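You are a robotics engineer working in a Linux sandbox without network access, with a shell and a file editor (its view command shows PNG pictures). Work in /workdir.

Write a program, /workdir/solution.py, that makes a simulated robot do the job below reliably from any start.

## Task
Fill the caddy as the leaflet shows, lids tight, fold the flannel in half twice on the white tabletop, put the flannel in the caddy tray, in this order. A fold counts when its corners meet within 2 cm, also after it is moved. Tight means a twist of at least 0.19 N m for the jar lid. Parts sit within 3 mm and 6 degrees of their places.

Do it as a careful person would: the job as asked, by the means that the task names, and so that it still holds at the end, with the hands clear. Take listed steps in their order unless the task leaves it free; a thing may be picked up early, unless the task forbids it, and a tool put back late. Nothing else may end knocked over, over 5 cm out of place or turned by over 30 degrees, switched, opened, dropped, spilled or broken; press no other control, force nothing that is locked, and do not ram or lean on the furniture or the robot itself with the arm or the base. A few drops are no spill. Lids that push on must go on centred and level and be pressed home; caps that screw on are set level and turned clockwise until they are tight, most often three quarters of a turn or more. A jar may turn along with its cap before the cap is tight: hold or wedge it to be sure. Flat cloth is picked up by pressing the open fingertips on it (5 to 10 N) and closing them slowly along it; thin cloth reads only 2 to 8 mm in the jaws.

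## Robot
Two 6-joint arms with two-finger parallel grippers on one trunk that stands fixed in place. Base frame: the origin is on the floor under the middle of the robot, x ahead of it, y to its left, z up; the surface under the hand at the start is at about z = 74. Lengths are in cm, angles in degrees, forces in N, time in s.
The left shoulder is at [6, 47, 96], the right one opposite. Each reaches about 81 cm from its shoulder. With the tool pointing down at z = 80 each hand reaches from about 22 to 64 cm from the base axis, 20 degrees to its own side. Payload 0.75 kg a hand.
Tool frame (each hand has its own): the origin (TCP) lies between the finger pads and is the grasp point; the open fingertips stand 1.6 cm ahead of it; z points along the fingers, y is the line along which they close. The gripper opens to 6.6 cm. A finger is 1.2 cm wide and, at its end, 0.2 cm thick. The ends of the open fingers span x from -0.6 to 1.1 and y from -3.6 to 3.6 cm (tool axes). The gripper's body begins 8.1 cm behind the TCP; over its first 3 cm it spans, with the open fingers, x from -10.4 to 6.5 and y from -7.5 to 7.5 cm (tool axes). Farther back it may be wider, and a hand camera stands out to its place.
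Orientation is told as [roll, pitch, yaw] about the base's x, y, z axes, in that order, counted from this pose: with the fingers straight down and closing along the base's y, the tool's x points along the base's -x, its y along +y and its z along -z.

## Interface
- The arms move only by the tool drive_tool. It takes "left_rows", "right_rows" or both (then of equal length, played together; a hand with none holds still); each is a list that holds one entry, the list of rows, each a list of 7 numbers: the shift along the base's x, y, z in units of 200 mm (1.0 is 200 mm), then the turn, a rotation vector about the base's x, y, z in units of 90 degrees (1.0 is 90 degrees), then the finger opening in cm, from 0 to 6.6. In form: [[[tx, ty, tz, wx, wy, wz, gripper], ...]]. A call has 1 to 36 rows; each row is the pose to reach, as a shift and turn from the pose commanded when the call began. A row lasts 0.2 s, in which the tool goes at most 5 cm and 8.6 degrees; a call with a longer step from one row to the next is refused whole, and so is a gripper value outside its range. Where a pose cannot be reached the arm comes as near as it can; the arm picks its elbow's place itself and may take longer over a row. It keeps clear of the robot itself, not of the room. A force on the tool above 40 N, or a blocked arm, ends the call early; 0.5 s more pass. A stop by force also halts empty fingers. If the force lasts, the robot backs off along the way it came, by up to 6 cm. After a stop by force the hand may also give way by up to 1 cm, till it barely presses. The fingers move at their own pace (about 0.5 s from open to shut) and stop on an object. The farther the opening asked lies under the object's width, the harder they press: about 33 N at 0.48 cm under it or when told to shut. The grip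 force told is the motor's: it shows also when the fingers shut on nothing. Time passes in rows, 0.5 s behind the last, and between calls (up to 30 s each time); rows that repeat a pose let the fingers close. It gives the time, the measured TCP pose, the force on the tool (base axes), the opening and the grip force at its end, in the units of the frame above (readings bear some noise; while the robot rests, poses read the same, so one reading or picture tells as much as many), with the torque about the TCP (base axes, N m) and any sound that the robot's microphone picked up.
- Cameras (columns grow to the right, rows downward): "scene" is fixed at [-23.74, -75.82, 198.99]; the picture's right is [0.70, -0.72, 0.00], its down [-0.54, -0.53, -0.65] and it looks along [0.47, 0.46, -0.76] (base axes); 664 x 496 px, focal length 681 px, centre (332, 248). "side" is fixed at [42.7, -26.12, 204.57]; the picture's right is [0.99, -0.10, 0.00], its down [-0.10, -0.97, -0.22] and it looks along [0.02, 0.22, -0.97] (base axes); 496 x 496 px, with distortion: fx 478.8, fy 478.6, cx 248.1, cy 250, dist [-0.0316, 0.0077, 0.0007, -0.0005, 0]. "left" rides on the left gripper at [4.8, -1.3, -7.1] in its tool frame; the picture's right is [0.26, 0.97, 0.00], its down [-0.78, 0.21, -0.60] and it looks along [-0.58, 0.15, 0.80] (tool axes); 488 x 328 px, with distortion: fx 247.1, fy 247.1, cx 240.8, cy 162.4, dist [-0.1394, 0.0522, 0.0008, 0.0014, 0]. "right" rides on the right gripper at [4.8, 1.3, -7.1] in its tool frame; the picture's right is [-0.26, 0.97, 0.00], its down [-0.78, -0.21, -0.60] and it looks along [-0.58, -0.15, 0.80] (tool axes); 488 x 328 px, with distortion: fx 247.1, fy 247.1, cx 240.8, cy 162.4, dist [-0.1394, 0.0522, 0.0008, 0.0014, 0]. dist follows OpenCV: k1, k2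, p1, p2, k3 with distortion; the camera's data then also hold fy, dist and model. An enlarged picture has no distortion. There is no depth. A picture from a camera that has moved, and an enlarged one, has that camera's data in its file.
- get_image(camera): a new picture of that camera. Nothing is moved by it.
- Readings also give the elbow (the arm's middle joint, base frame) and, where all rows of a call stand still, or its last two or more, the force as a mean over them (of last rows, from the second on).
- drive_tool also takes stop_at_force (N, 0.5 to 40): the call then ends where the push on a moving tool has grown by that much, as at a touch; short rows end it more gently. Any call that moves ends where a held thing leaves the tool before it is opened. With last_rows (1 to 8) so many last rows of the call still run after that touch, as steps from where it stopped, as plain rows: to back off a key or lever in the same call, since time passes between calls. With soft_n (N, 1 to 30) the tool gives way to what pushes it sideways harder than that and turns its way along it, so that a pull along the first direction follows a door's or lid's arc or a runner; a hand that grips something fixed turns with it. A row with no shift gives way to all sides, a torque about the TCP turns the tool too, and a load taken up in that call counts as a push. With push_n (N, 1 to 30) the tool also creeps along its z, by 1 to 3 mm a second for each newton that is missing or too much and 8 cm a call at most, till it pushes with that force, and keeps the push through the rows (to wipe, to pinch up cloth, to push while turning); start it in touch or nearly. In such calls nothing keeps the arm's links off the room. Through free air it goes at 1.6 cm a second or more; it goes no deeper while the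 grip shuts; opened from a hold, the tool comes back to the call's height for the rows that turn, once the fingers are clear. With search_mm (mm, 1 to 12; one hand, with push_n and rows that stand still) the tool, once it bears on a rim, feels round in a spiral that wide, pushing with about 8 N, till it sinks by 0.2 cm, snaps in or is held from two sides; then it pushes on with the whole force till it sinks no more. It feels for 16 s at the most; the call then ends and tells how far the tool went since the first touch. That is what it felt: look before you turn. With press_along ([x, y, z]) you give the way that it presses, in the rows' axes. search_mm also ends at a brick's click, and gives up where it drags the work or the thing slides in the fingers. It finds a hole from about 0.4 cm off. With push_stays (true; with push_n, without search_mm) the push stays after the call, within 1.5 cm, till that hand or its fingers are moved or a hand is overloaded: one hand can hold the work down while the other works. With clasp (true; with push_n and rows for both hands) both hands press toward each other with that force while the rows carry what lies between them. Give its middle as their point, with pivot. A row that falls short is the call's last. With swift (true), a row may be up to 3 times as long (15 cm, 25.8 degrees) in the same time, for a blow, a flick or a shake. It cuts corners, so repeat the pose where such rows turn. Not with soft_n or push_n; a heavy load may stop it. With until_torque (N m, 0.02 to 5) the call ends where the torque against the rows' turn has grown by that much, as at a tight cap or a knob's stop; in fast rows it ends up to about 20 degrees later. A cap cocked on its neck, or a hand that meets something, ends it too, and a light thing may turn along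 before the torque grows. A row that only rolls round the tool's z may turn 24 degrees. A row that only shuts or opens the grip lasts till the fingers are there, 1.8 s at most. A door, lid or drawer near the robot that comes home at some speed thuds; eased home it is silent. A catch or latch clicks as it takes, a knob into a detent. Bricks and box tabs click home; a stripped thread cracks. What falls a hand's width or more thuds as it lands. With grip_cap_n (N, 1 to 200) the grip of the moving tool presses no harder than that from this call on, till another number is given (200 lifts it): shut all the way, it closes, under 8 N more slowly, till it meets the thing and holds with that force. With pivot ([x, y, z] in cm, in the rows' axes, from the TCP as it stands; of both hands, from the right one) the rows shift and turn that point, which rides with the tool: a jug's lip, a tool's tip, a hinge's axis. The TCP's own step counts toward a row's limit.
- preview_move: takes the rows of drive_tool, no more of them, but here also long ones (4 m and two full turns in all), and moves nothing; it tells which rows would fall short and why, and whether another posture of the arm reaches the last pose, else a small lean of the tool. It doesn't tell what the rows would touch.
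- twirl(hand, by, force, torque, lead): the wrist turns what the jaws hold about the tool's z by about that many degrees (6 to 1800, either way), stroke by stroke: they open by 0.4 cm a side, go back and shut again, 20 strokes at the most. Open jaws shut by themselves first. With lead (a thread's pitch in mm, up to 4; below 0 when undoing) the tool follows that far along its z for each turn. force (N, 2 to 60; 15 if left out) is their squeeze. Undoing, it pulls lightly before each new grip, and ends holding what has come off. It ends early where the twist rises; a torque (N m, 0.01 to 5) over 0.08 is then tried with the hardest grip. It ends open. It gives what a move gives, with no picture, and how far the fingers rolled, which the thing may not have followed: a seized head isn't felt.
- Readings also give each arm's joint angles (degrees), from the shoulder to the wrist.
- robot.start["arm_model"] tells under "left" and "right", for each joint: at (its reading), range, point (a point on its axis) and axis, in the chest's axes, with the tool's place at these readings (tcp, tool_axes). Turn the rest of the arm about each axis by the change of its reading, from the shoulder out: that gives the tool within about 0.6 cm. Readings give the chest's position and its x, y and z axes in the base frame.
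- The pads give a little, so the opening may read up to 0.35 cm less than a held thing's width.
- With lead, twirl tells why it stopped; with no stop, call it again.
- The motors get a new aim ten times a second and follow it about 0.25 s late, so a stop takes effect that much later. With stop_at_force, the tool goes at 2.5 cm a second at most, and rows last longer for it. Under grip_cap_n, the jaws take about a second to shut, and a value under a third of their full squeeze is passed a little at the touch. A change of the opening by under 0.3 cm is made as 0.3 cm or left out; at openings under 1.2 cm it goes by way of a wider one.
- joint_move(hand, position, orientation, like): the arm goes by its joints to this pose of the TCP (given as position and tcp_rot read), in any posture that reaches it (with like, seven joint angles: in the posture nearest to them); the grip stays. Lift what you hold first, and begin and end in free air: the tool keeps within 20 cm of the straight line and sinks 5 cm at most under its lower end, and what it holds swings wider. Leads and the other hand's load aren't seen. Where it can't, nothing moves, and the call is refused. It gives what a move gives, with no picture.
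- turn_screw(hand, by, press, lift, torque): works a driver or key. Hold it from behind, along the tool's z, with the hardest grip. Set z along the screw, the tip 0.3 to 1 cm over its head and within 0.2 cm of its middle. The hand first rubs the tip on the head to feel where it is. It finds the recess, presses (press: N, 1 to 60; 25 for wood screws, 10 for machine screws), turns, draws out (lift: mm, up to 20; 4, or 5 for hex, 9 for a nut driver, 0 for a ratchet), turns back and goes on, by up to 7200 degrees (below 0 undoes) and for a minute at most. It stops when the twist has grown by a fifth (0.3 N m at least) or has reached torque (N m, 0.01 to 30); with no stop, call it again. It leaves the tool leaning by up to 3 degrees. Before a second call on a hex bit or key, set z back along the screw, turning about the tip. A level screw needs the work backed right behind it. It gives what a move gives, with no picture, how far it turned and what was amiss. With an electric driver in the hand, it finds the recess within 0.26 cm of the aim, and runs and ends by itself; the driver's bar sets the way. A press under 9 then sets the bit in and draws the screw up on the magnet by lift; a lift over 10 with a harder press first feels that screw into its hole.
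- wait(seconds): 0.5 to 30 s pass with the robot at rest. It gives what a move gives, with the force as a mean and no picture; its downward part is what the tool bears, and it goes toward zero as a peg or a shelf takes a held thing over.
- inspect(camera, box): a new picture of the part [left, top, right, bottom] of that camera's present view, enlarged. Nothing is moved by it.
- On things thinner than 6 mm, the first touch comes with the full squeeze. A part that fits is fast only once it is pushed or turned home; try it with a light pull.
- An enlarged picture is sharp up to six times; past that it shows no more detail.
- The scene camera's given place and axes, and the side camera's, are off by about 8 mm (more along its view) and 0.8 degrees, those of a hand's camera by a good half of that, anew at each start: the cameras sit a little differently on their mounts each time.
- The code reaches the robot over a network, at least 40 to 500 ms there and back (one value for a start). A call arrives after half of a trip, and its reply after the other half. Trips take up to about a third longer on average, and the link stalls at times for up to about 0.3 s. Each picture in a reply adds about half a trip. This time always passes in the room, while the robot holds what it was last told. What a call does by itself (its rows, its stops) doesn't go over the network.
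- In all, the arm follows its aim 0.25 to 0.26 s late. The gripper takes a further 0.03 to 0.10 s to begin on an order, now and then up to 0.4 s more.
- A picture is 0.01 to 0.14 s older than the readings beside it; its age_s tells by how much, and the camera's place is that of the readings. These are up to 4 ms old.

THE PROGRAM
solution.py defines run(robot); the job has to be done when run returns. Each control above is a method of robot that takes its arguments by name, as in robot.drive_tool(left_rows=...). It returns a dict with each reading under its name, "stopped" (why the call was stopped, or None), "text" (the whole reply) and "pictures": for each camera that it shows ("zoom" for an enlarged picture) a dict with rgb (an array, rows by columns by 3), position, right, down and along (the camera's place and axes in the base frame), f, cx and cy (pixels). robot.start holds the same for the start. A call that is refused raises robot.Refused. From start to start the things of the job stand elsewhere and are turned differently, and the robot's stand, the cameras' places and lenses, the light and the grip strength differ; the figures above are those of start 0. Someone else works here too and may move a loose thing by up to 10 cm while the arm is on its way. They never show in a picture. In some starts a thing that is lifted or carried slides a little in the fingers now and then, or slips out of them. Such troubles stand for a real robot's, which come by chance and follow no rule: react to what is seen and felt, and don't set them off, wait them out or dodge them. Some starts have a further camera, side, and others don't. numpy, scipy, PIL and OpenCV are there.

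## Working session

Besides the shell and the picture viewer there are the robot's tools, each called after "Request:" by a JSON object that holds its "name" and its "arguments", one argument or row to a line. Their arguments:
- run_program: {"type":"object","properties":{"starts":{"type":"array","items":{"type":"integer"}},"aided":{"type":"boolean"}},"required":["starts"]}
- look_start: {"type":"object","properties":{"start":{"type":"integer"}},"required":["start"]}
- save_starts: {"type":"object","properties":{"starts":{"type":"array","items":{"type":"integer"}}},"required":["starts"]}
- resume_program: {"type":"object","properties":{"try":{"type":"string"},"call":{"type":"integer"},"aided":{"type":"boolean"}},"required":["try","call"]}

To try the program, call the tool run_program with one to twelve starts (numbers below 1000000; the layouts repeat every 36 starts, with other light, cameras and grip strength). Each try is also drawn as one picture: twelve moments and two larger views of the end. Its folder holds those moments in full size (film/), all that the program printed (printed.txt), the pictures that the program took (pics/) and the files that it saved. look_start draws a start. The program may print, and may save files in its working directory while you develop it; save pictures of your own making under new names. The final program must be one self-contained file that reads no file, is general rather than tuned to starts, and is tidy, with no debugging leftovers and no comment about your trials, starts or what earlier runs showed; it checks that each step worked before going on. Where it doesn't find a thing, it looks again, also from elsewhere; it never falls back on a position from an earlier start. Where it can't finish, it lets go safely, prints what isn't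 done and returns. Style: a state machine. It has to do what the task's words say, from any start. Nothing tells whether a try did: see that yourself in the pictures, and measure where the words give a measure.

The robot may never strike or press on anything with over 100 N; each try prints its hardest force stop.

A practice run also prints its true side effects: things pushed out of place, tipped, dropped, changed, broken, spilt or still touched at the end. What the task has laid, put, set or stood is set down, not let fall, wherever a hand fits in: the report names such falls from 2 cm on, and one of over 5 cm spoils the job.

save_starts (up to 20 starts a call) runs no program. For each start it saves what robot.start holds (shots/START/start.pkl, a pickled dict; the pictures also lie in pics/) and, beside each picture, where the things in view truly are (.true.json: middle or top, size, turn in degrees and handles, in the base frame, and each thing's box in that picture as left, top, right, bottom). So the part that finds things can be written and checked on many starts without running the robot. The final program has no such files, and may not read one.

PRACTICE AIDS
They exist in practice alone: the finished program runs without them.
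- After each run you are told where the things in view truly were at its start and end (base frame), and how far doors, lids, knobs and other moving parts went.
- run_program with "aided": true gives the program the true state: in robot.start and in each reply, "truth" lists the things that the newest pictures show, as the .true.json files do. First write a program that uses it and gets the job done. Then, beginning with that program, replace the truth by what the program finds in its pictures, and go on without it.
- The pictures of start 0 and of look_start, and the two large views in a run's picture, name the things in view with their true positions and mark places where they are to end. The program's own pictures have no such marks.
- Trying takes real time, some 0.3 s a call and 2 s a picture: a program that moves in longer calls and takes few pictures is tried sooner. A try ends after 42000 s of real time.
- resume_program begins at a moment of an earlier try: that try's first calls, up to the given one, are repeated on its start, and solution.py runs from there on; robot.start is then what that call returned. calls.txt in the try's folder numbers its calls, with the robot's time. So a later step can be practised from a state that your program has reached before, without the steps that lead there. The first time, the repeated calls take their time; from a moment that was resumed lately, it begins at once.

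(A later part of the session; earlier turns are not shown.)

```bash
cd /workdir; for s in 6 7 8 10; do echo "== $s"; grep -vE '^(survey|caddy_view|calib|find_caddy|TRUE)' runs/102_start$s/debug.txt | grep -nE 'SEEN|DOWN|DRAG|F2|TROUBLE|SCOOP|PINCH1|CRASH|\|' | sed 's/  */ /g; s/\[ /[/g' | cut -c1-260; done
```

```text
== 6
142:SEEN 375 0 [49.6 6.1 4.2] [28. 29.4 28.3 29.9] [1. 0.7 0.8 1. ] true 
143:DRAG [49.6 6.13 4.21] [42. 8. 0.] [(0, 0, 1.0), (-50, 0, 1.0)]
144:SEEN 388 0 [42. 7.9 0.7] [29.9 29.4 29.6 29.6] [1. 0.9 0.4 1. ] true 
145:SEEN 392 0 [42. 7.9 0.7] [29.9 29.4 29.6 29.6] [1. 0.9 0.4 1. ] true 
146:SEEN 406 0 [41.9 7.9 0.6] [29.6 29.3 29.6 29.6] [1. 1. 1. 1.] true 
147:DOWN left [0.31 0.31 0.56 0.31] [0.32 0.05 0.19 0.14]
148:DOWN right [0.5 0.38 0.5 0.62] [0.45 0.68 0.04 0.78]
149:PINCH1 0.21 0.2
150:SEEN 425 1 [36.4 8. 1.2] [30.1 14.6 29.1 14.6] [1. 0.4 1. 0.9] true gaps [0.5 0.5]
151:SEEN 429 1 [36.5 8. 0.1] [30. 14.5 29.6 14.5] [1. 0.8 1. 1. ] true gaps [0.5 0.5]
152:DRAG [36.47 7.96 0.15] [48.8 5. -90. ] [(25, 0, 1.0), (0, 0, 1.0)]
153:SEEN 444 1 [48.8 5.3 -90.8] [29.9 14.9 29.4 14.8] [0.9 1. 0.8 0.4] true gaps [0.5 0.5]
154:SEEN 448 1 [48.8 5.3 -91.2] [30. 14.9 29.4 14.8] [0.9 1. 0.8 0.4] true gaps [0.5 0.5]
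155:SEEN 462 1 [49. 5.2 -89.5] [30.3 14.7 30.3 14.6] [0.9 1. 0.9 0. ] true gaps [0.5 0.5]
156:SEEN 467 1 [48.7 5.3 -90.9] [29.9 14.9 29.5 14.8] [0.9 1. 0.8 0.4] true gaps [0.5 0.5]
158:TROUBLE 467 view_flannel the flannel's outline is not in sight [(array([46.68, 8.93, 102.14]), 1.53), (array([27.83, -49.95, 102.33]), 1.46)]
159:SEEN 474 1 [48.8 5.3 -90.4] [29.9 14.9 29.6 14.8] [0.9 1. 0.8 0.4] true gaps [0.5 0.5]
160:SEEN 478 1 [48.7 5.3 -90.9] [30. 14.9 29.4 14.8] [0.9 1. 0.8 0.4] true gaps [0.5 0.5]
161:SEEN 492 1 [49. 5.2 -89.7] [30.3 14.7 30.2 14.7] [1. 1. 0.9 0.1] true gaps [0.5 0.5]
162:SEEN 497 1 [48.8 5.3 -91.1] [30. 14.9 29.4 14.8] [0.9 1. 0.8 0.4] true gaps [0.5 0.5]
164:TROUBLE 497 view_flannel the flannel's outline is not in sight [(array([46.53, 9.16, 102.34]), 1.53), (array([27.92, -50.06, 101.95]), 1.46)]
165:SEEN 504 1 [48.8 5.3 -90.4] [29.9 14.9 29.7 14.8] [0.9 1. 0.8 0.4] true gaps [0.5 0.5]
166:SEEN 508 1 [48.8 5.3 -90.9] [30. 14.9 29.5 14.8] [0.8 1. 0.8 0.4] true gaps [0.5 0.5]
167:SEEN 522 1 [49. 5.2 -89.3] [30.2 14.7 30.4 14.7] [1. 1. 0.9 0.1] true gaps [0.5 0.5]
168:SEEN 527 1 [48.8 5.3 -90.9] [30. 14.9 29.5 14.9] [0.9 1. 0.8 0.4] true gaps [0.5 0.5]
170:TROUBLE 527 view_flannel the flannel's outline is not in sight [(array([46.49, 8.99, 102.22]), 1.53), (array([27.93, -49.81, 101.76]), 1.46)]
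171:SEEN 534 1 [48.8 5.3 -90.5] [29.9 14.9 29.6 14.8] [0.9 1. 0.8 0.4] true gaps [0.5 0.5]
172:SEEN 538 1 [48.8 5.3 -90.7] [29.9 14.9 29.5 14.8] [0.9 1. 0.8 0.3] true gaps [0.5 0.5]
173:SEEN 552 1 [49. 5.2 -89.3] [30.2 14.7 30.3 14.7] [1. 1. 0.9 0.1] true gaps [0.5 0.5]
174:SEEN 557 1 [48.8 5.3 -90.9] [29.9 14.9 29.5 14.8] [0.9 1. 0.8 0.4] true gaps [0.5 0.5]
176:TROUBLE 557 view_flannel the flannel's outline is not in sight [(array([46.45, 8.94, 102.57]), 1.53), (array([27.89, -49.84, 102.12]), 1.46)]
== 7
8:TROUBLE 38 seat the jar is not where it was [(array([30.16, 42.03, 102.23]), 6.58), (array([26.35, 0.04, 83.13]), 6.59)]
135:TROUBLE 361 secure the loupe does not sit right [(array([30.04, 42.12, 102.57]), 5.73), (array([51.89, -41.29, 83.4 ]), 6.56)]
154:SEEN 424 0 [50.5 6. 3.2] [27.8 29.4 28.4 30. ] [1. 0.6 0.8 1. ] true 
155:DRAG [50.5 5.97 3.23] [42. 5. -0.] [(0, 0, 1.0), (0, 0, 1.0)]
156:SEEN 439 0 [42. 5. 2.] [30. 29.6 29.4 29.6] [1. 0.9 0.7 1. ] true 
157:DOWN left [0.38 0.5 0.44 0.31] [0.16 0.53 0.33 0.22]
158:DOWN right [0.56 0.38 0.56 0.69] [0.35 0.76 0.43 0.55]
159:PINCH1 0.19 0.21
160:SEEN 458 1 [36.3 5.4 0.5] [30.2 14.7 29.4 14.7] [1. 0.4 0.9 0.9] true gaps [0.6 0.6]
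161:SEEN 462 1 [36.4 5.3 -0.9] [29.8 14.6 30. 14.6] [1. 1. 1. 1.] true gaps [0.6 0.6]
162:DRAG [36.35 5.29 -0.92] [48.8 4. -90. ] [(25, 0, 1.0), (0, 0, 1.0)]
163:SEEN 477 1 [48.8 4.1 -90.4] [29.9 15. 30.2 14.7] [1. 1. 0.8 0.4] true gaps [0.5 0.6]
164:SEEN 481 1 [48.7 4.1 -90.8] [29.9 15. 30.1 14.7] [1. 1. 0.8 0.5] true gaps [0.5 0.6]
165:DOWN left [0.88 0.44 0.75 0. ] [0.12 0.09 0.07 0.17]
167:F2SCOOP left -0.0 0.22
168: | grip 0.22 Q -0.1 0.3 | ramp 0.22 Q -0.5 1.8SCOOP right -0.02 0.24
169: | clamp 0.24 Q-tip -3.6 -2.0 2.6 d 0.2 -0.5 0.2 | back E 48.0 -2.1DOWN right [0. 0. 0.31 1. ] [2.28 1.37 0.8 1.58]
170: | seen err 0.6 0.2 yaw 4 | laid Q-tip -0.4 -1.6 3.2 Emoved 0.7 0.4 | end SPREAD 0.93 Q-E 0.3 0.1 0.4 Emoved 1.5 -0.2
171:SEEN 513 2 [42.4 4.3 8.2] [15.3 14.7 14.2 14.5] [1. 0.4 0.6 0.9] true spread 0.93 [0. 0.3 -0.6 0.2 -0.1 0. ]
172:SEEN 517 2 [42.5 4.2 8.6] [15.2 14.6 14.6 14.7] [1. 1. 1. 1.] true spread 0.93 [0. 0.3 -0.6 0.2 -0.1 0. ]
173:DOWN right [0.69 0. 1. 0.62] [0.66 0.32 0.14 0.07]
175:TROUBLE 520 stow the flannel is not where it was [(array([29.81, 42.28, 101.99]), 2.0), (array([38.27, 3.13, 90.39]), 5.02)]
176:SEEN 526 2 [42.4 4.2 8. ] [15.2 14.7 14.4 14.5] [1. 0.6 0.6 1. ] true spread 0.93 [0. 0.3 -0.6 0.2 -0.1 0. ]
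177:DOWN right [0.69 0. 0.94 0.62] [0.72 0.15 0.15 0.41]
179:TROUBLE 529 stow the flannel is not where it was [(array([29.83, 41.84, 101.9 ]), 2.0), (array([37.88, 3.52, 90.43]), 5.02)]
180:SEEN 535 2 [42.4 4.2 8. ] [15.2 14.7 14.5 14.5] [1. 0.6 0.6 1. ] true spread 0.93 [0. 0.3 -0.6 0.2 -0.1 0. ]
181:DOWN right [0.69 0. 0.94 0.62] [0.83 0.17 0.18 0.43]
183:TROUBLE 538 stow the flannel is not where it was [(array([29.92, 41.97, 102.07]), 2.0), (array([38.13, 3.34, 90.66]), 5.02)]
184:SEEN 544 2 [42.4 4.2 8. ] [15.2 14.7 14.4 14.5] [1. 0.6 0.6 1. ] true spread 0.93 [0. 0.3 -0.6 0.2 -0.1 0. ]
185:DOWN right [0.69 0. 0.94 0.62] [0.76 0.17 0.18 0.43]
187:TROUBLE 547 stow the flannel is not where it was [(array([30.02, 42.06, 101.89]), 2.0), (array([38.05, 3.43, 90.5 ]), 5.02)]
== 8
141:SEEN 380 0 [47.9 4.3 5.4] [27.9 29.3 28.2 29.6] [1. 1. 0.8 1. ] true 
142:DRAG [47.86 4.33 5.4 ] [42. 3. -0.] [(0, 0, 1.0), (0, 0, 1.0)]
143:SEEN 395 0 [42.1 3. 0.6] [29.8 29.3 29.4 29.6] [1. 1. 0.9 1. ] true 
144:DOWN left [0.56 0.62 0.5 0.38] [0.09 0.36 0.29 0.13]
145:DOWN right [0.44 0.31 0.5 0.69] [0.34 0.52 0.59 0.18]
146:PINCH1 0.22 0.22
147:SEEN 415 1 [36.3 3.1 -0.4] [29.9 14.6 29.6 14.6] [1. 0.8 0.9 1. ] true gaps [0.3 0.4]
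148:DRAG [36.33 3.09 -0.41] [48.8 2. -90. ] [(50, 0, 1.0), (0, 0, 1.0)]
149:SEEN 430 1 [48.6 1.9 -90.2] [29.8 14.9 29.6 14.5] [1. 1. 1. 1.] true gaps [0.4 0.5]
150:DOWN left [0.88 0.75 0.44 0.75] [0.24 0.08 0.09 0.18]
152:F2SCOOP left 0.05 0.26
153: | grip 0.26 Q -0.0 -0.1 | ramp 0.26 Q -0.4 1.2SCOOP right 0.26 0.26
154: | clamp 0.26 Q-tip -2.3 -2.2 2.0 d 0.0 -0.3 0.3 | back E 51.3 -2.8DOWN right [0. 0. 0.31 1. ] [1.56 1.19 0.43 2.28]
155: | seen err -0.1 -0.4 yaw 6 | laid Q-tip 0.4 -1.4 2.6 Emoved 1.2 1.0 | end SPREAD 1.12 Q-E -0.2 0.0 0.6 Emoved 2.0 0.5
156:SEEN 462 2 [44.4 2.8 15.9] [15.4 14. 14.3 14.8] [1. 0.7 0.6 1. ] true spread 1.12 [0.5 0.5 0.4 0.3 0.5 -0. ]
157:DOWN right [0.5 0. 0.88 0.62] [0.18 0.03 0.27 0.45]
159:TROUBLE 465 stow the flannel is not where it was [(array([29.94, 42.23, 102. ]), 1.98), (array([40.29, 1.36, 90.37]), 4.96)]
160:SEEN 471 2 [44.4 2.7 15.6] [15.3 13.9 14.5 14.9] [1. 0.8 0.7 1. ] true spread 1.12 [0.5 0.5 0.4 0.3 0.5 -0. ]
161:DOWN right [0.5 0. 0.88 0.69] [0.13 0.1 0.38 0.32]
163:TROUBLE 474 stow the flannel is not where it was [(array([30.07, 42.05, 101.97]), 1.98), (array([40.13, 1.25, 90.5 ]), 4.96)]
164:SEEN 480 2 [44.4 2.7 15.6] [15.3 13.9 14.5 14.9] [1. 0.8 0.7 1. ] true spread 1.12 [0.5 0.5 0.4 0.3 0.5 -0. ]
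165:DOWN right [0.56 0. 0.88 0.62] [0.22 0.08 0.4 0.35]
167:TROUBLE 483 stow the flannel is not where it was [(array([29.87, 41.93, 101.93]), 1.98), (array([40.15, 1.57, 90.64]), 4.96)]
168:SEEN 489 2 [44.4 2.7 15.6] [15.3 13.9 14.5 14.9] [1. 0.8 0.7 1. ] true spread 1.12 [0.5 0.5 0.4 0.3 0.5 -0. ]
169:DOWN right [0.56 0. 0.88 0.69] [0.13 0.1 0.41 0.34]
171:TROUBLE 492 stow the flannel is not where it was [(array([29.9 , 41.98, 102.1 ]), 1.98), (array([40.19, 1.47, 90.44]), 4.96)]
== 10
150:SEEN 449 0 [48.2 5.2 6.1] [27.8 29.2 28. 29.6] [1. 0.8 1. 1. ] true 
151:DRAG [48.15 5.25 6.1 ] [42. 4. 0.] [(0, 0, 1.0), (0, 0, 1.0)]
152:SEEN 464 0 [42. 4.1 0.2] [29.7 29.1 29.2 29.6] [1. 0.9 0.7 1. ] true 
153:DOWN left [0.38 0.69 0.44 0.25] [0.23 0.45 0.38 0.07]
154:DOWN right [0.5 0.31 0.5 0.69] [0.54 0.37 0.8 0.51]
155:PINCH1 0.2 0.18
156:SEEN 483 1 [36. 4.3 1.5] [30.1 14.6 28.9 14.6] [1. 0.5 1. 0.9] true gaps [0.4 0.5]
157:DRAG [36.04 4.3 1.52] [48.8 5. -90. ] [(25, 0, 1.0), (0, 0, 1.0)]
158:SEEN 498 1 [48.2 4.9 -95.2] [29.9 14.9 28.9 14.7] [1. 1. 0.9 0.6] true gaps [0.4 0.4]
159:DRAG [48.16 4.85 -95.17] [48.8 5. -90. ] [(25, 0, 1.0), (0, 0, 1.0)]
160:SEEN 513 1 [48.5 4.6 -89.1] [29.6 14.8 29.6 14.7] [0.9 1. 0.9 0.5] true gaps [0.4 0.5]
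161:DOWN left [0.94 0.44 0.75 0.88] [0.44 0.23 0.22 0.44]
163:F2
164:TROUBLE 519 fold_twice stopped in row 11 (left hand): the force on the tool passed its limit at 40 N (the readings are from after the stop); the commanded pose is now the measured one [(array([37.26, 11.36, 77.33]), 5.02), (array([35.72, -6.85, 90.74]), 5.
165:SEEN 529 1 [48.5 4.6 -89.7] [29.7 14.9 29.5 14.7] [1. 1. 1. 1.] true gaps [0.4 0.4]
166:DOWN left [0.88 0.5 0.81 0.88] [0.45 0.24 0.23 0.37]
168:F2
169:TROUBLE 535 fold_twice stopped in row 7 (left hand): the force on the tool passed its limit at 40 N (the readings are from after the stop); the commanded pose is now the measured one [(array([36.69, 12.32, 77.35]), 5.04), (array([35.72, -7.04, 90.7 ]), 5.0
170:SEEN 545 1 [48.5 4.6 -89.9] [29.8 14.8 29.4 14.8] [1. 1. 1. 1.] true gaps [0.4 0.4]
171:DOWN left [0.88 0.38 0.94 0.88] [0.45 0.26 0.23 0.33]
173:F2SCOOP left 0.26 0.22
174: | grip 0.22 Q -0.1 0.0 | ramp 0.22 Q -0.3 1.1SCOOP right 0.02 0.22
175: | clamp 0.22 Q-tip -2.8 -2.9 2.2 d -0.1 -0.2 0.3 | back E 49.2 -1.7DOWN right [0. 0. 0.31 1. ] [2.39 1.84 0.82 1.41]
176: | seen err 0.1 0.2 yaw 5 | laid Q-tip 0.1 -2.1 2.8 Emoved 1.1 1.0 | end SPREAD 1.66 Q-E -0.0 -1.2 0.4 Emoved 2.4 0.2
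177:SEEN 577 2 [43.2 4.1 14.3] [15.1 14.2 14.6 14.4] [1. 0.4 0.6 0.9] true spread 1.66 [0.3 0.4 0.4 1.5 0.7 1.4]
178:SEEN 581 2 [43.3 3.9 13. ] [14.8 14. 15.7 14.7] [1. 1. 0.9 0.9] true spread 1.66 [0.3 0.4 0.3 1.5 0.6 1.4]
179:DOWN right [0.62 0. 0.88 0.56] [1.18 0.26 0.07 0.25]
181:TROUBLE 584 stow the flannel is not where it was [(array([29.91, 42.14, 102.06]), 1.96), (array([39.41, 2.53, 90.48]), 5.02)]
182:SEEN 590 2 [43.1 4. 13.6] [14.9 14.7 15.1 13.5] [1. 0.6 0.6 1. ] true spread 1.66 [0.3 0.4 0.4 1.5 0.6 1.4]
183:DOWN right [0.62 0. 0.88 0.56] [1.24 0.2 0.52 1.37]
185:TROUBLE 593 stow the flannel is not where it was [(array([30.07, 42.04, 102. ]), 1.96), (array([39.07, 2.74, 90.48]), 5.02)]
186:SEEN 599 2 [43.1 4. 13.7] [14.9 14.6 15.1 13.5] [1. 0.6 0.6 1. ] true spread 1.66 [0.3 0.4 0.4 1.5 0.6 1.4]
187:DOWN right [0.62 0. 0.88 0.56] [1.22 0.2 0.53 1.36]
189:TROUBLE 602 stow the flannel is not where it was [(array([29.82, 41.99, 102.01]), 1.96), (array([39.14, 2.67, 90.49]), 5.02)]
190:SEEN 608 2 [43.1 4. 13.5] [14.9 14.6 15. 13.5] [1. 0.6 0.6 1. ] true spread 1.66 [0.3 0.4 0.4 1.5 0.6 1.4]
191:DOWN right [0.62 0. 0.88 0.56] [1.2 0.16 0.44 1.39]
193:TROUBLE 611 stow the flannel is not where it was [(array([30.01, 42.04, 101.86]), 1.96), (array([39. , 2.77, 90.59]), 5.02)]
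```

```bash
cd /workdir && cat src/60_handling.py src/62_fitting.py
```

```text
# ---------------------------------------------------------------- handling the parts

PAD = np.array([0.0, 0.0, 0.9])
Plan = namedtuple("Plan", "score lean pick_yaw place_yaw")

# What a part is set into or onto, and the height of that rim above the part's seat.
HOSTS = {SIEVE: (JAR, 5.2), LID: (JAR, 1.1), CAP: (BOTTLE, 1.3)}


def grasp_pose(part, foot, yaw, lean):
    """The hand's pose for holding an upright part; lean tips the hand about its closing axis."""
    rotation = hand_rotation(yaw, lean)
    return frame(rotation, foot + (part.hold + 0.7 + 0.5 * math.sin(lean)) * UP - rotation @ PAD)


def opening_for(part, room):
    return min(Arm.OPEN, part.width + 2 * room)


class Handler:
    """Picks parts up and sets them down on the table."""

    def __init__(self, rig, eyes, bench, scout):
        self.rig, self.eyes, self.bench, self.scout = rig, eyes, bench, scout
        self.held = None
        self.way_back = None
        self.on_top = None

    def best_yaw(self, arm, part, foot, lean, obstacles):
        """The score and yaw of the hand's freest approach to a part that stands there."""
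        options = [(-9.0, 0.0)]
        for turned in np.radians(np.arange(-150, 151, 15)):
            yaw = arm.bearing(foot) + turned
            pose = grasp_pose(part, foot, yaw, lean)
            if arm.reaches(pose, 28) and arm.reaches(shifted(pose, 11 * UP), 15):
                gap = min(hand_gap(carry(inverse(pose), obstacles), opening_for(part, 0.8)),
                          self.bench.room_gap(pose), 1.8)
                options.append((gap - 0.15 * abs(turned) - 1.5 * lean, yaw))
        return max(options)

    def around_seat(self, part):
        return self.bench.obstacles([part, SIEVE, *HOSTS.get(part, ())[:1]], False)

    def plan(self, arm, part, source, target=None):
        """The best way for a hand to take the part from source to a spot on the table or to its seat."""
        around = self.bench.obstacles([part])
        there = around if target is not None else self.around_seat(part)
        plans = []
        for lean in np.radians([0] if part in (SIEVE, LID) and target is None else [0, 12, 24]):
            scores, yaws = zip(self.best_yaw(arm, part, source, lean, around),
                               self.best_yaw(arm, part, self.bench.seat(part) if target is None else target, lean, there))
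            plans.append(Plan(min(scores), lean, *yaws))
            if min(scores) > 1.2:
                break
        return max(plans)

    def staging(self, part):
        """A spot where the left hand can leave the part for the right one, and the left hand's plan."""
        options = []
        for spot in self.bench.free_spots(part)[:60:3]:
            plan = self.plan(self.rig.left, part, self.bench.loose[part], spot)
            options.append((min(plan.score, self.plan(self.rig.right, part, spot).score), -len(options), spot, plan))
            if options[-1][0] > 0.9:
                break
        if not options or max(options)[0] < -0.3:
            raise Trouble(f"no way to hand the {part.name} over")
        return max(options)[2:]

    def pick(self, arm, part, plan):
        """Take the part, after a close look has shown where exactly it stands."""
        rig, foot = self.rig, self.bench.loose[part]
        above = (part.top - part.hold + 2.0) * UP
        self.scout.park(rig.other(arm))
        self.scout.travel(arm, shifted(grasp_pose(part, foot, plan.pick_yaw, plan.lean), above), grip=Arm.OPEN)
        view = self.eyes.look(arm.side, foot + part.top / 2 * UP, part.radius + part.top / 4 + 1.5)
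        fit = fit_standing(view, part, foot, 1.2, 0.4)
        dbg('pick', arm.side, part.name, np.array(plan), 'fit', fit.pose[:3, 3] - foot, fit.support, fit.count)  #dbg
        show('pick', view, part, fit.pose)  #dbg
        if not convinces(fit, part):
            raise Trouble(f"the {part.name} is not where it was")
        foot = fit.pose[:3, 3]
        self.bench.put(part, foot)
        goal = grasp_pose(part, foot, plan.pick_yaw, plan.lean)
        rig.move(arm, shifted(goal, above - 0.8 * UP), pace=1.0, grip=opening_for(part, 0.8))
        rig.move(arm, shifted(goal, 0.5 * UP), pace=1.3)
        miss = rig.settle(arm, goal, PAD[2], 0.1, 3)
        rig.set_grip(arm, part.width - 0.3, 4)
        rig.set_grip(arm, 0.0)
        dbg('gripped', arm.width, miss, arm.place - goal[:3, 3])  #dbg
        if abs(arm.width - part.width + 0.15) > 0.45:
            raise Trouble(f"the {part.name} is not in the jaws")
        self.held = inverse(arm.pose) @ frame(None, foot)
        self.held[1, 3] = 0.0
        self.way_back = (arm, part, foot, plan._replace(place_yaw=plan.pick_yaw))
        del self.bench.loose[part]
        rig.move(arm, shifted(arm.pose, 2.5 * UP), pace=1.2)
        self.check_hold(arm, part, self.eyes.look(arm.side))

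    def check_hold(self, arm, part, view):
        """Measure how the part sits in the fingers; it may have slid since the last look."""
        if arm.width < 0.3:
            raise Trouble(f"the {part.name} slipped out of the fingers")
        pad = arm.pose @ frame(None, PAD)

        def refit(pose, reaches):
            return fit_model([view], part.edges, lambda v: pad @ nudge([*v, 0.0]) @ inverse(pad) @ pose,
                             [0.2, 0.08, 0.3, 0.7, 2.0], reaches)

        before = arm.pose @ self.held
        fit = refit(before, (14, 9, 6, 4, 3, 2))
        dbg('hold', part.name, arm.width, fit.values, fit.spread, fit.support, fit.count)  #dbg
        if fit.support < 0.75:
            slid = max((fit_model([view], part.edges, lambda v, s=slide: before @ frame(None, v - s * UP),
                                  [0.04, 0.04, 0.2], (6, 4, 2)) for slide in np.arange(0, 2.5, 0.4)), key=merit)
            if before[2, 3] - slid.pose[2, 3] > 0.35:
                dbg('SLID', part.name, before[2, 3] - slid.pose[2, 3], merit(fit), merit(slid), merit(refit(slid.pose, (9, 6, 4, 3, 2))))  #dbg
                fit = max(fit, refit(slid.pose, (9, 6, 4, 3, 2)), key=merit)
        show('hold', view, part, fit.pose)  #dbg
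        if fit.support > 0.4 and fit.count > 12:
            self.held = inverse(arm.pose) @ fit.pose
        elif abs(arm.width - part.width + 0.15) > 0.45:
            raise Trouble(f"the {part.name} has shifted in the fingers")

    def look_past(self, arm, part):
        """A picture in which the held part is measured and then ruled out."""
        view = self.eyes.look(arm.side)
        self.check_hold(arm, part, view)
        view.hide(carry(arm.pose @ self.held, part.outline), 3)
        return view

    def hand_for(self, foot, plan):
        """The hand's pose that stands the held part upright on that point."""
        rotation = hand_rotation(plan.place_yaw, plan.lean)
        tilt = swing(rotation @ self.held[:3, 2], UP)
        if length(tilt) > math.radians(1.5):
            rotation = turn(tilt) @ rotation
        return frame(rotation, foot - rotation @ self.held[:3, 3])

    def bring(self, arm, foot, plan):
        """Carry the held part, clear of all others, until its foot is at that point."""
        goal = self.hand_for(foot, plan)
        self.scout.travel(arm, goal, goal[2, 3] - foot[2] + TABLE_Z + 12.0, pace=3.0)

    def let_go(self, arm, part, room):
        """Open the fingers a little and draw them straight up, off the part."""
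        opening = opening_for(part, room)
        self.rig.follow({arm: [arm.q] * 4}, {arm: np.linspace(min(part.width + 0.1, opening), opening, 3)})
        self.held = None
        self.rig.move(arm, shifted(arm.pose, (part.top - part.hold + 2.5) * UP), pace=1.3)

    def set_down(self, arm, part, spot, plan):
        self.bring(arm, spot + 2.0 * UP, plan)
        self.check_hold(arm, part, self.eyes.look(arm.side))
        goal = self.hand_for(spot, plan)
        self.rig.move(arm, shifted(goal, 0.6 * UP), pace=0.8)
        above = self.rig.press(arm, shifted(goal, -0.2 * UP), 3.0, 0.3)
        dbg('set_down', above - 0.2, arm.force)  #dbg
        self.bench.put(part, carry(arm.pose, self.held[:3, 3]))
        self.let_go(arm, part, 0.8)

    def put_back(self):
        """Stand a part that is still in the fingers where it was taken from."""
        if self.held is not None and self.way_back[0].width > 0.3:
            self.set_down(*self.way_back)
        self.held = None
class Fitter(Handler):
    """Seats the parts in the caddy, with the right hand."""

    TIGHT = 0.22
    ROLL = 24.0
    NUDGES = 0.14 * np.array([(0, 0), (0, 0), (1, 0), (-1, 0), (0, 1), (0, -1)])

    def approach(self, arm, part, plan):
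        """Carry the part over its seat, wherever the caddy now stands; returns the plan that suits."""
        for _ in range(3):
            self.bring(arm, at_height(self.bench.seat(part), TABLE_Z + 13.0 + 2.0 * (part is CAP)), plan)
            fit = self.scout.caddy_view(self.look_past(arm, part), 4.0)
            if fit:
                dbg('high', carry(fit.pose, SEATS[part]) - self.bench.seat(part), np.degrees(turn_of(fit.pose[:3, :3] @ self.eyes.caddy[:3, :3].T)))  #dbg
                self.eyes.caddy = table_pose(*table_values(fit.pose))
                return plan
            self.scout.find_caddy(lambda: self.look_past(arm, part))
            score, yaw = self.best_yaw(arm, part, self.bench.seat(part), plan.lean, self.around_seat(part))
            if score < 0:
                raise Trouble(f"the {part.name}'s seat cannot be reached with this grip")
            plan = plan._replace(place_yaw=yaw)
        raise Trouble("the caddy is not where it was")

    def refit_caddy(self, view, part):
        """The caddy's pose as a close picture shows it around the part's seat."""
        self.bench.hide_parts(view)
        about = frame(None, self.bench.seat(part))
        fit = fit_model([view], caddy_edges, lambda v: about @ nudge(v) @ inverse(about) @ self.eyes.caddy,
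                        [0.2, 0.2, 0.12, 0.3, 0.3, 0.3], (8, 6, 4, 3, 2))
        dbg('low', fit.values, fit.spread, fit.support, fit.count)  #dbg
        show('caddy', view, None, fit.pose)  #dbg
        if fit.support < 0.5:
            raise Trouble("the caddy is not where it was")
        return fit.pose

    def enter(self, arm, part, plan):
        """Lower the part past the rim of its seat; returns the hand's pose for the seated part."""
        rig, rim = self.rig, HOSTS.get(part, (None, CADDY_TOP - HOLE_FLOOR))[1]
        for nudged in self.NUDGES:
            rig.move(arm, self.hand_for(self.bench.seat(part) + (rim + 2.2) * UP, plan), pace=2.0)
            seat = carry(self.refit_caddy(self.look_past(arm, part), part), SEATS[part])
            goal = self.hand_for(seat + rot_z(plan.place_yaw)[:, :2] @ nudged, plan)
            rig.move(arm, shifted(goal, (rim + 0.9) * UP), pace=1.2)
            miss = rig.settle(arm, shifted(goal, (rim + 0.4) * UP), self.held[2, 3])
            above = rig.press(arm, shifted(goal, (rim - 0.8) * UP), 0.0, 0.35)
            dbg('enter', part.name, miss, above, carry(arm.pose, self.held[:3, 3]) - seat, arm.force)  #dbg
            if above < 0.5:
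                return goal
            rig.move(arm, shifted(arm.pose, 1.2 * UP), pace=0.8)
        raise Trouble(f"the {part.name} does not go into its seat")

    def insert(self, arm, part, plan):
        """Take the held part to its seat and leave it there, a lid or cap tight."""
        goal = self.enter(arm, part, self.approach(arm, part, plan))
        if part is LID:
            self.catch_thread(arm, goal)
        else:
            rise, force = {SIEVE: (0.4, 0.0), CAP: (-0.2, 12.0)}.get(part, (-0.2, 4.0))
            above = self.rig.press(arm, shifted(goal, rise * UP), force, 0.7) + rise
            dbg('down', above, arm.place - goal[:3, 3], arm.force)  #dbg
            if above > 0.9:
                raise Trouble(f"the {part.name} is stuck on its way down")
        top = carry(goal, self.held[:3, 3]) + part.top * UP
        self.let_go(arm, part, 0.22 if part is SIEVE else 0.6)
        self.bench.seated.append(part)
        self.on_top = frame(goal[:3, :3], top - goal[:3, :3] @ TIP)

    def bear(self, arm, pose, push, wanted, roll=0.0):
        """Bear down in line with the pose, rolling the wrist; returns the push that comes nearer the wanted force."""
        q = arm.joints_for(frame(pose[:3, :3], at_height(pose[:3, 3], arm.place[2])))
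        command = np.append(arm.pressing(q + arm.slack(q)[0], push)[:5], arm.q[5])
        stop = self.rig.play({arm: [command + step * np.eye(6)[5] for step in np.radians(np.linspace(0, roll, 4)[1:])]})
        dbg('bear', push, roll, 'tau', -arm.moment @ arm.pose[:3, 2], arm.force, arm.place - pose[:3, 3], (stop or '')[:40], spin(self.rig.robot))  #dbg
        if stop:
            raise Trouble(stop)
        return float(np.clip(push + 0.5 * (wanted - arm.force[2]), wanted, 1.7 * wanted + 4.0))

    def catch_thread(self, arm, seated):
        push = 22.0
        for _ in range(min(6, int((165 - math.degrees(arm.q[5])) / self.ROLL))):
            push = self.bear(arm, seated, push, 15.0, self.ROLL)

    def tighten_lid(self):
        """Turn the lid clockwise under the fingertips, whose push holds the jar until the lid is tight."""
        rig, arm, twists = self.rig, self.rig.right, []
        begin = arm.pose_at(np.append(arm.joints_for(self.on_top)[:5], math.radians(-160)))
        for _ in range(5):
            self.scout.travel(arm, shifted(begin, 1.5 * UP), begin[2, 3] + 1.5, grip=4.2)
            rig.settle(arm, shifted(begin, 1.0 * UP), TIP[2], 0.08, 3)
            rig.press(arm, begin, 10.0)
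            push, tight = 38.0, False
            while arm.q[5] < math.radians(140) and not tight:
                push = self.bear(arm, begin, push, 29.0, self.ROLL)
                twists.append(-arm.moment @ arm.pose[:3, 2])
                tight = len(twists) * self.ROLL > 560 and np.mean(twists[-5:]) > self.TIGHT
            rig.move(arm, shifted(arm.pose, (3.0 if tight else 1.2) * UP), pace=1.0)
            if tight:
                return
        raise Trouble("the lid does not get tight")

    def press_cap(self):
        """Press the cap home with the shut fingertips."""
        rig, arm = self.rig, self.rig.right
        self.scout.travel(arm, shifted(self.on_top, 1.5 * UP), self.on_top[2, 3] + 1.5, grip=0.0, pace=1.5)
        rig.settle(arm, shifted(self.on_top, 0.8 * UP), TIP[2], 0.1, 3)
        rig.press(arm, shifted(self.on_top, -0.2 * UP), 12.0)
        push = 28.0
        for _ in range(8):
            push = self.bear(arm, self.on_top, push, 35.0)
            if arm.force[2] > 31.0:
                return rig.move(arm, shifted(self.on_top, 3.0 * UP), pace=1.0)
        raise Trouble("the cap could not be pressed firmly")

    def is_seated(self, part):
        """Look, from just above it, whether the part sits where it belongs."""
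        arm, seat = self.rig.right, self.bench.seat(part)
        if arm.grip < Arm.OPEN:
            self.rig.set_grip(arm, Arm.OPEN)
        view = self.eyes.look(arm.side)
        hidden = 3.4 if part is SIEVE else CADDY_TOP - SEATS[part][2]
        fit = fit_model([view], lambda *seen: part.edges(*seen, hidden), lambda v: frame(None, seat) @ nudge([*v, 0.0]),
                        [0.3, 0.3, 0.4, 2.0, 2.0], (10, 6, 4, 3, 2))
        show('done', view, part, fit.pose)  #dbg
        off = fit.pose[:3, 3] - carry(self.refit_caddy(view, part), SEATS[part])
        dbg('seated', part.name, off, fit.values[3:], fit.spread, fit.support, fit.count)  #dbg
        return (fit.support > 0.4 and length(off[:2]) < 0.4 and length(fit.values[3:]) < 5.0
                and off[2] < (0.25 if part in (LID, CAP) else 0.45))
```

```bash
cd /workdir && cat dev/pm.sh; sed 's/  */ /g; s/\[ /[/g' runs/102_start4/debug.txt | cut -c1-200 | head -30; ls runs/102_start4/*.jpg | head -20
```

```text
#!/bin/bash
# usage: pm.sh height cols file...   (files relative to runs/)
cd /workdir; h=$1; c=$2; shift 2; python3 - <<P
import glob,cv2,numpy as np
ims=[]
for n in "$*".split():
    for f in sorted(glob.glob('runs/'+n)):
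        im=cv2.imread(f); H=$h; W=H*7//5; s=min(H/im.shape[0],W/im.shape[1]); im=cv2.resize(im,None,fx=s,fy=s,interpolation=cv2.INTER_AREA); o=np.zeros((H,W,3),np.uint8); o[:im.shape[0],:im.shape[1]]=im[:H,:W]
        cv2.putText(o,f.split('start')[1].replace('pics/','')[:-4],(3,14),0,.5,(0,200,255),1); ims.append(o)
while len(ims)%$c: ims.append(ims[0]*0)
cv2.imwrite('view/m.png',np.vstack([np.hstack(ims[i:i+$c]) for i in range(0,len(ims),$c)]))
P
caddy_view 4.0 0.95 137 [0.15 -0.04 0.03 2.47 -1.83 -0.44] [0.04 0.07 0.12 0.36 0.84 0.24]
find_caddy 42 -28 0.36 [46.8 -31.2 -108. ]
calib right [34.59 -31.19 102.25] 0.92 199 0.31 [45.09 -29.62 -108.59]
calib right [36.03 -39.6 91.02] 0.96 390 0.3 [44.82 -29.4 -106.7 ]
calib right [46.01 -35.46 94.58] 0.97 181 0.45 [44.73 -29.4 -106.63]
calib right [45.75 -24.92 103.03] 0.96 137 0.52 [44.71 -29.39 -106.72]
calib right [36.14 -30.3 94.16] 0.99 210 1.4 [44.65 -29.36 -106.78]
calib right [43.17 -33.73 89.18] 0.97 284 1.63 [44.64 -29.39 -106.71]
calib right [49.93 -25.48 102.48] 0.93 206 1.61 [44.63 -29.4 -106.73]
calib right [35.29 -28.03 93.64] 0.99 144 1.69 [44.63 -29.4 -106.7 ]
calib left [28.58 -18.64 90.69] 0.95 418 1.68 [44.81 -29.81 -107.33]
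calib left [26.02 -16.27 99.77] 0.97 229 1.69 [44.81 -29.8 -107.29]
calib left [30.87 -19.37 92.35] 0.97 356 1.68 [44.86 -29.93 -107.49]
calib left [23.41 -15.05 97.98] 0.98 238 1.68 [44.86 -29.91 -107.47]
calib left [39.51 -2.69 93.68] 0.93 399 1.67 [44.81 -29.81 -107.34]
calib left [40.65 -12.32 89.97] 0.91 314 1.67 [44.8 -29.77 -107.3 ]
calib left [39.73 6.11 99.54] 0.92 176 1.67 [44.82 -29.83 -107.39]
calib left [41.75 -4.33 96.66] 0.94 205 1.68 [44.83 -29.83 -107.41]
survey right 27 -5 {'bottle': 6.5}
survey right 42 -5 {'bottle': 6.5, 'cap': 5.3}
survey left 27 18 {'bottle': 7.6, 'cap': 7.7, 'lid': 9.1, 'loupe': 5.0, 'brush': 7.7}
survey left 30 42 {'bottle': 7.6, 'cap': 7.7, 'lid': 9.2, 'loupe': 5.0, 'brush': 7.7, 'sieve': 5.1}
survey left 41 36 {'bottle': 7.6, 'cap': 7.7, 'lid': 9.5, 'loupe': 5.0, 'brush': 7.7, 'sieve': 5.1}
survey left 53 33 {'bottle': 7.6, 'cap': 7.7, 'lid': 9.5, 'loupe': 5.0, 'brush': 7.7, 'sieve': 5.1, 'jar': 6.6}
pick left jar [1.76 0. 0.13 -1.42] fit [-0.01 -0.05 -0.15] 0.56 106

TROUBLE 55 hand_over the jar is not where it was [(array([50.28, 52.7 , 83.55]), 6.59), (array([27.42, -49.81, 102.05]), 6.59)]
TRUE soaking jar [-80.35 -20.32 2.8 ] [50.6, 52.4, 76.8] 0 [74.0, 79.6]
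survey right 27 -5 {'bottle': 7.1}
survey right 42 -5 {'bottle': 7.1, 'cap': 5.0}
runs/102_start4/001_pick_jar.jpg
runs/102_start4/002_trouble_.jpg
runs/102_start4/003_trouble_.jpg
runs/102_start4/004_trouble_.jpg
runs/102_start4/005_pick_jar.jpg
runs/102_start4/006_trouble_.jpg
runs/102_start4/007_trouble_.jpg
runs/102_start4/008_trouble_.jpg
runs/102_start4/009_pick_jar.jpg
runs/102_start4/010_trouble_.jpg
runs/102_start4/011_trouble_.jpg
runs/102_start4/012_trouble_.jpg
runs/102_start4/013_pick_jar.jpg
runs/102_start4/014_trouble_.jpg
runs/102_start4/015_trouble_.jpg
runs/102_start4/016_trouble_.jpg
```

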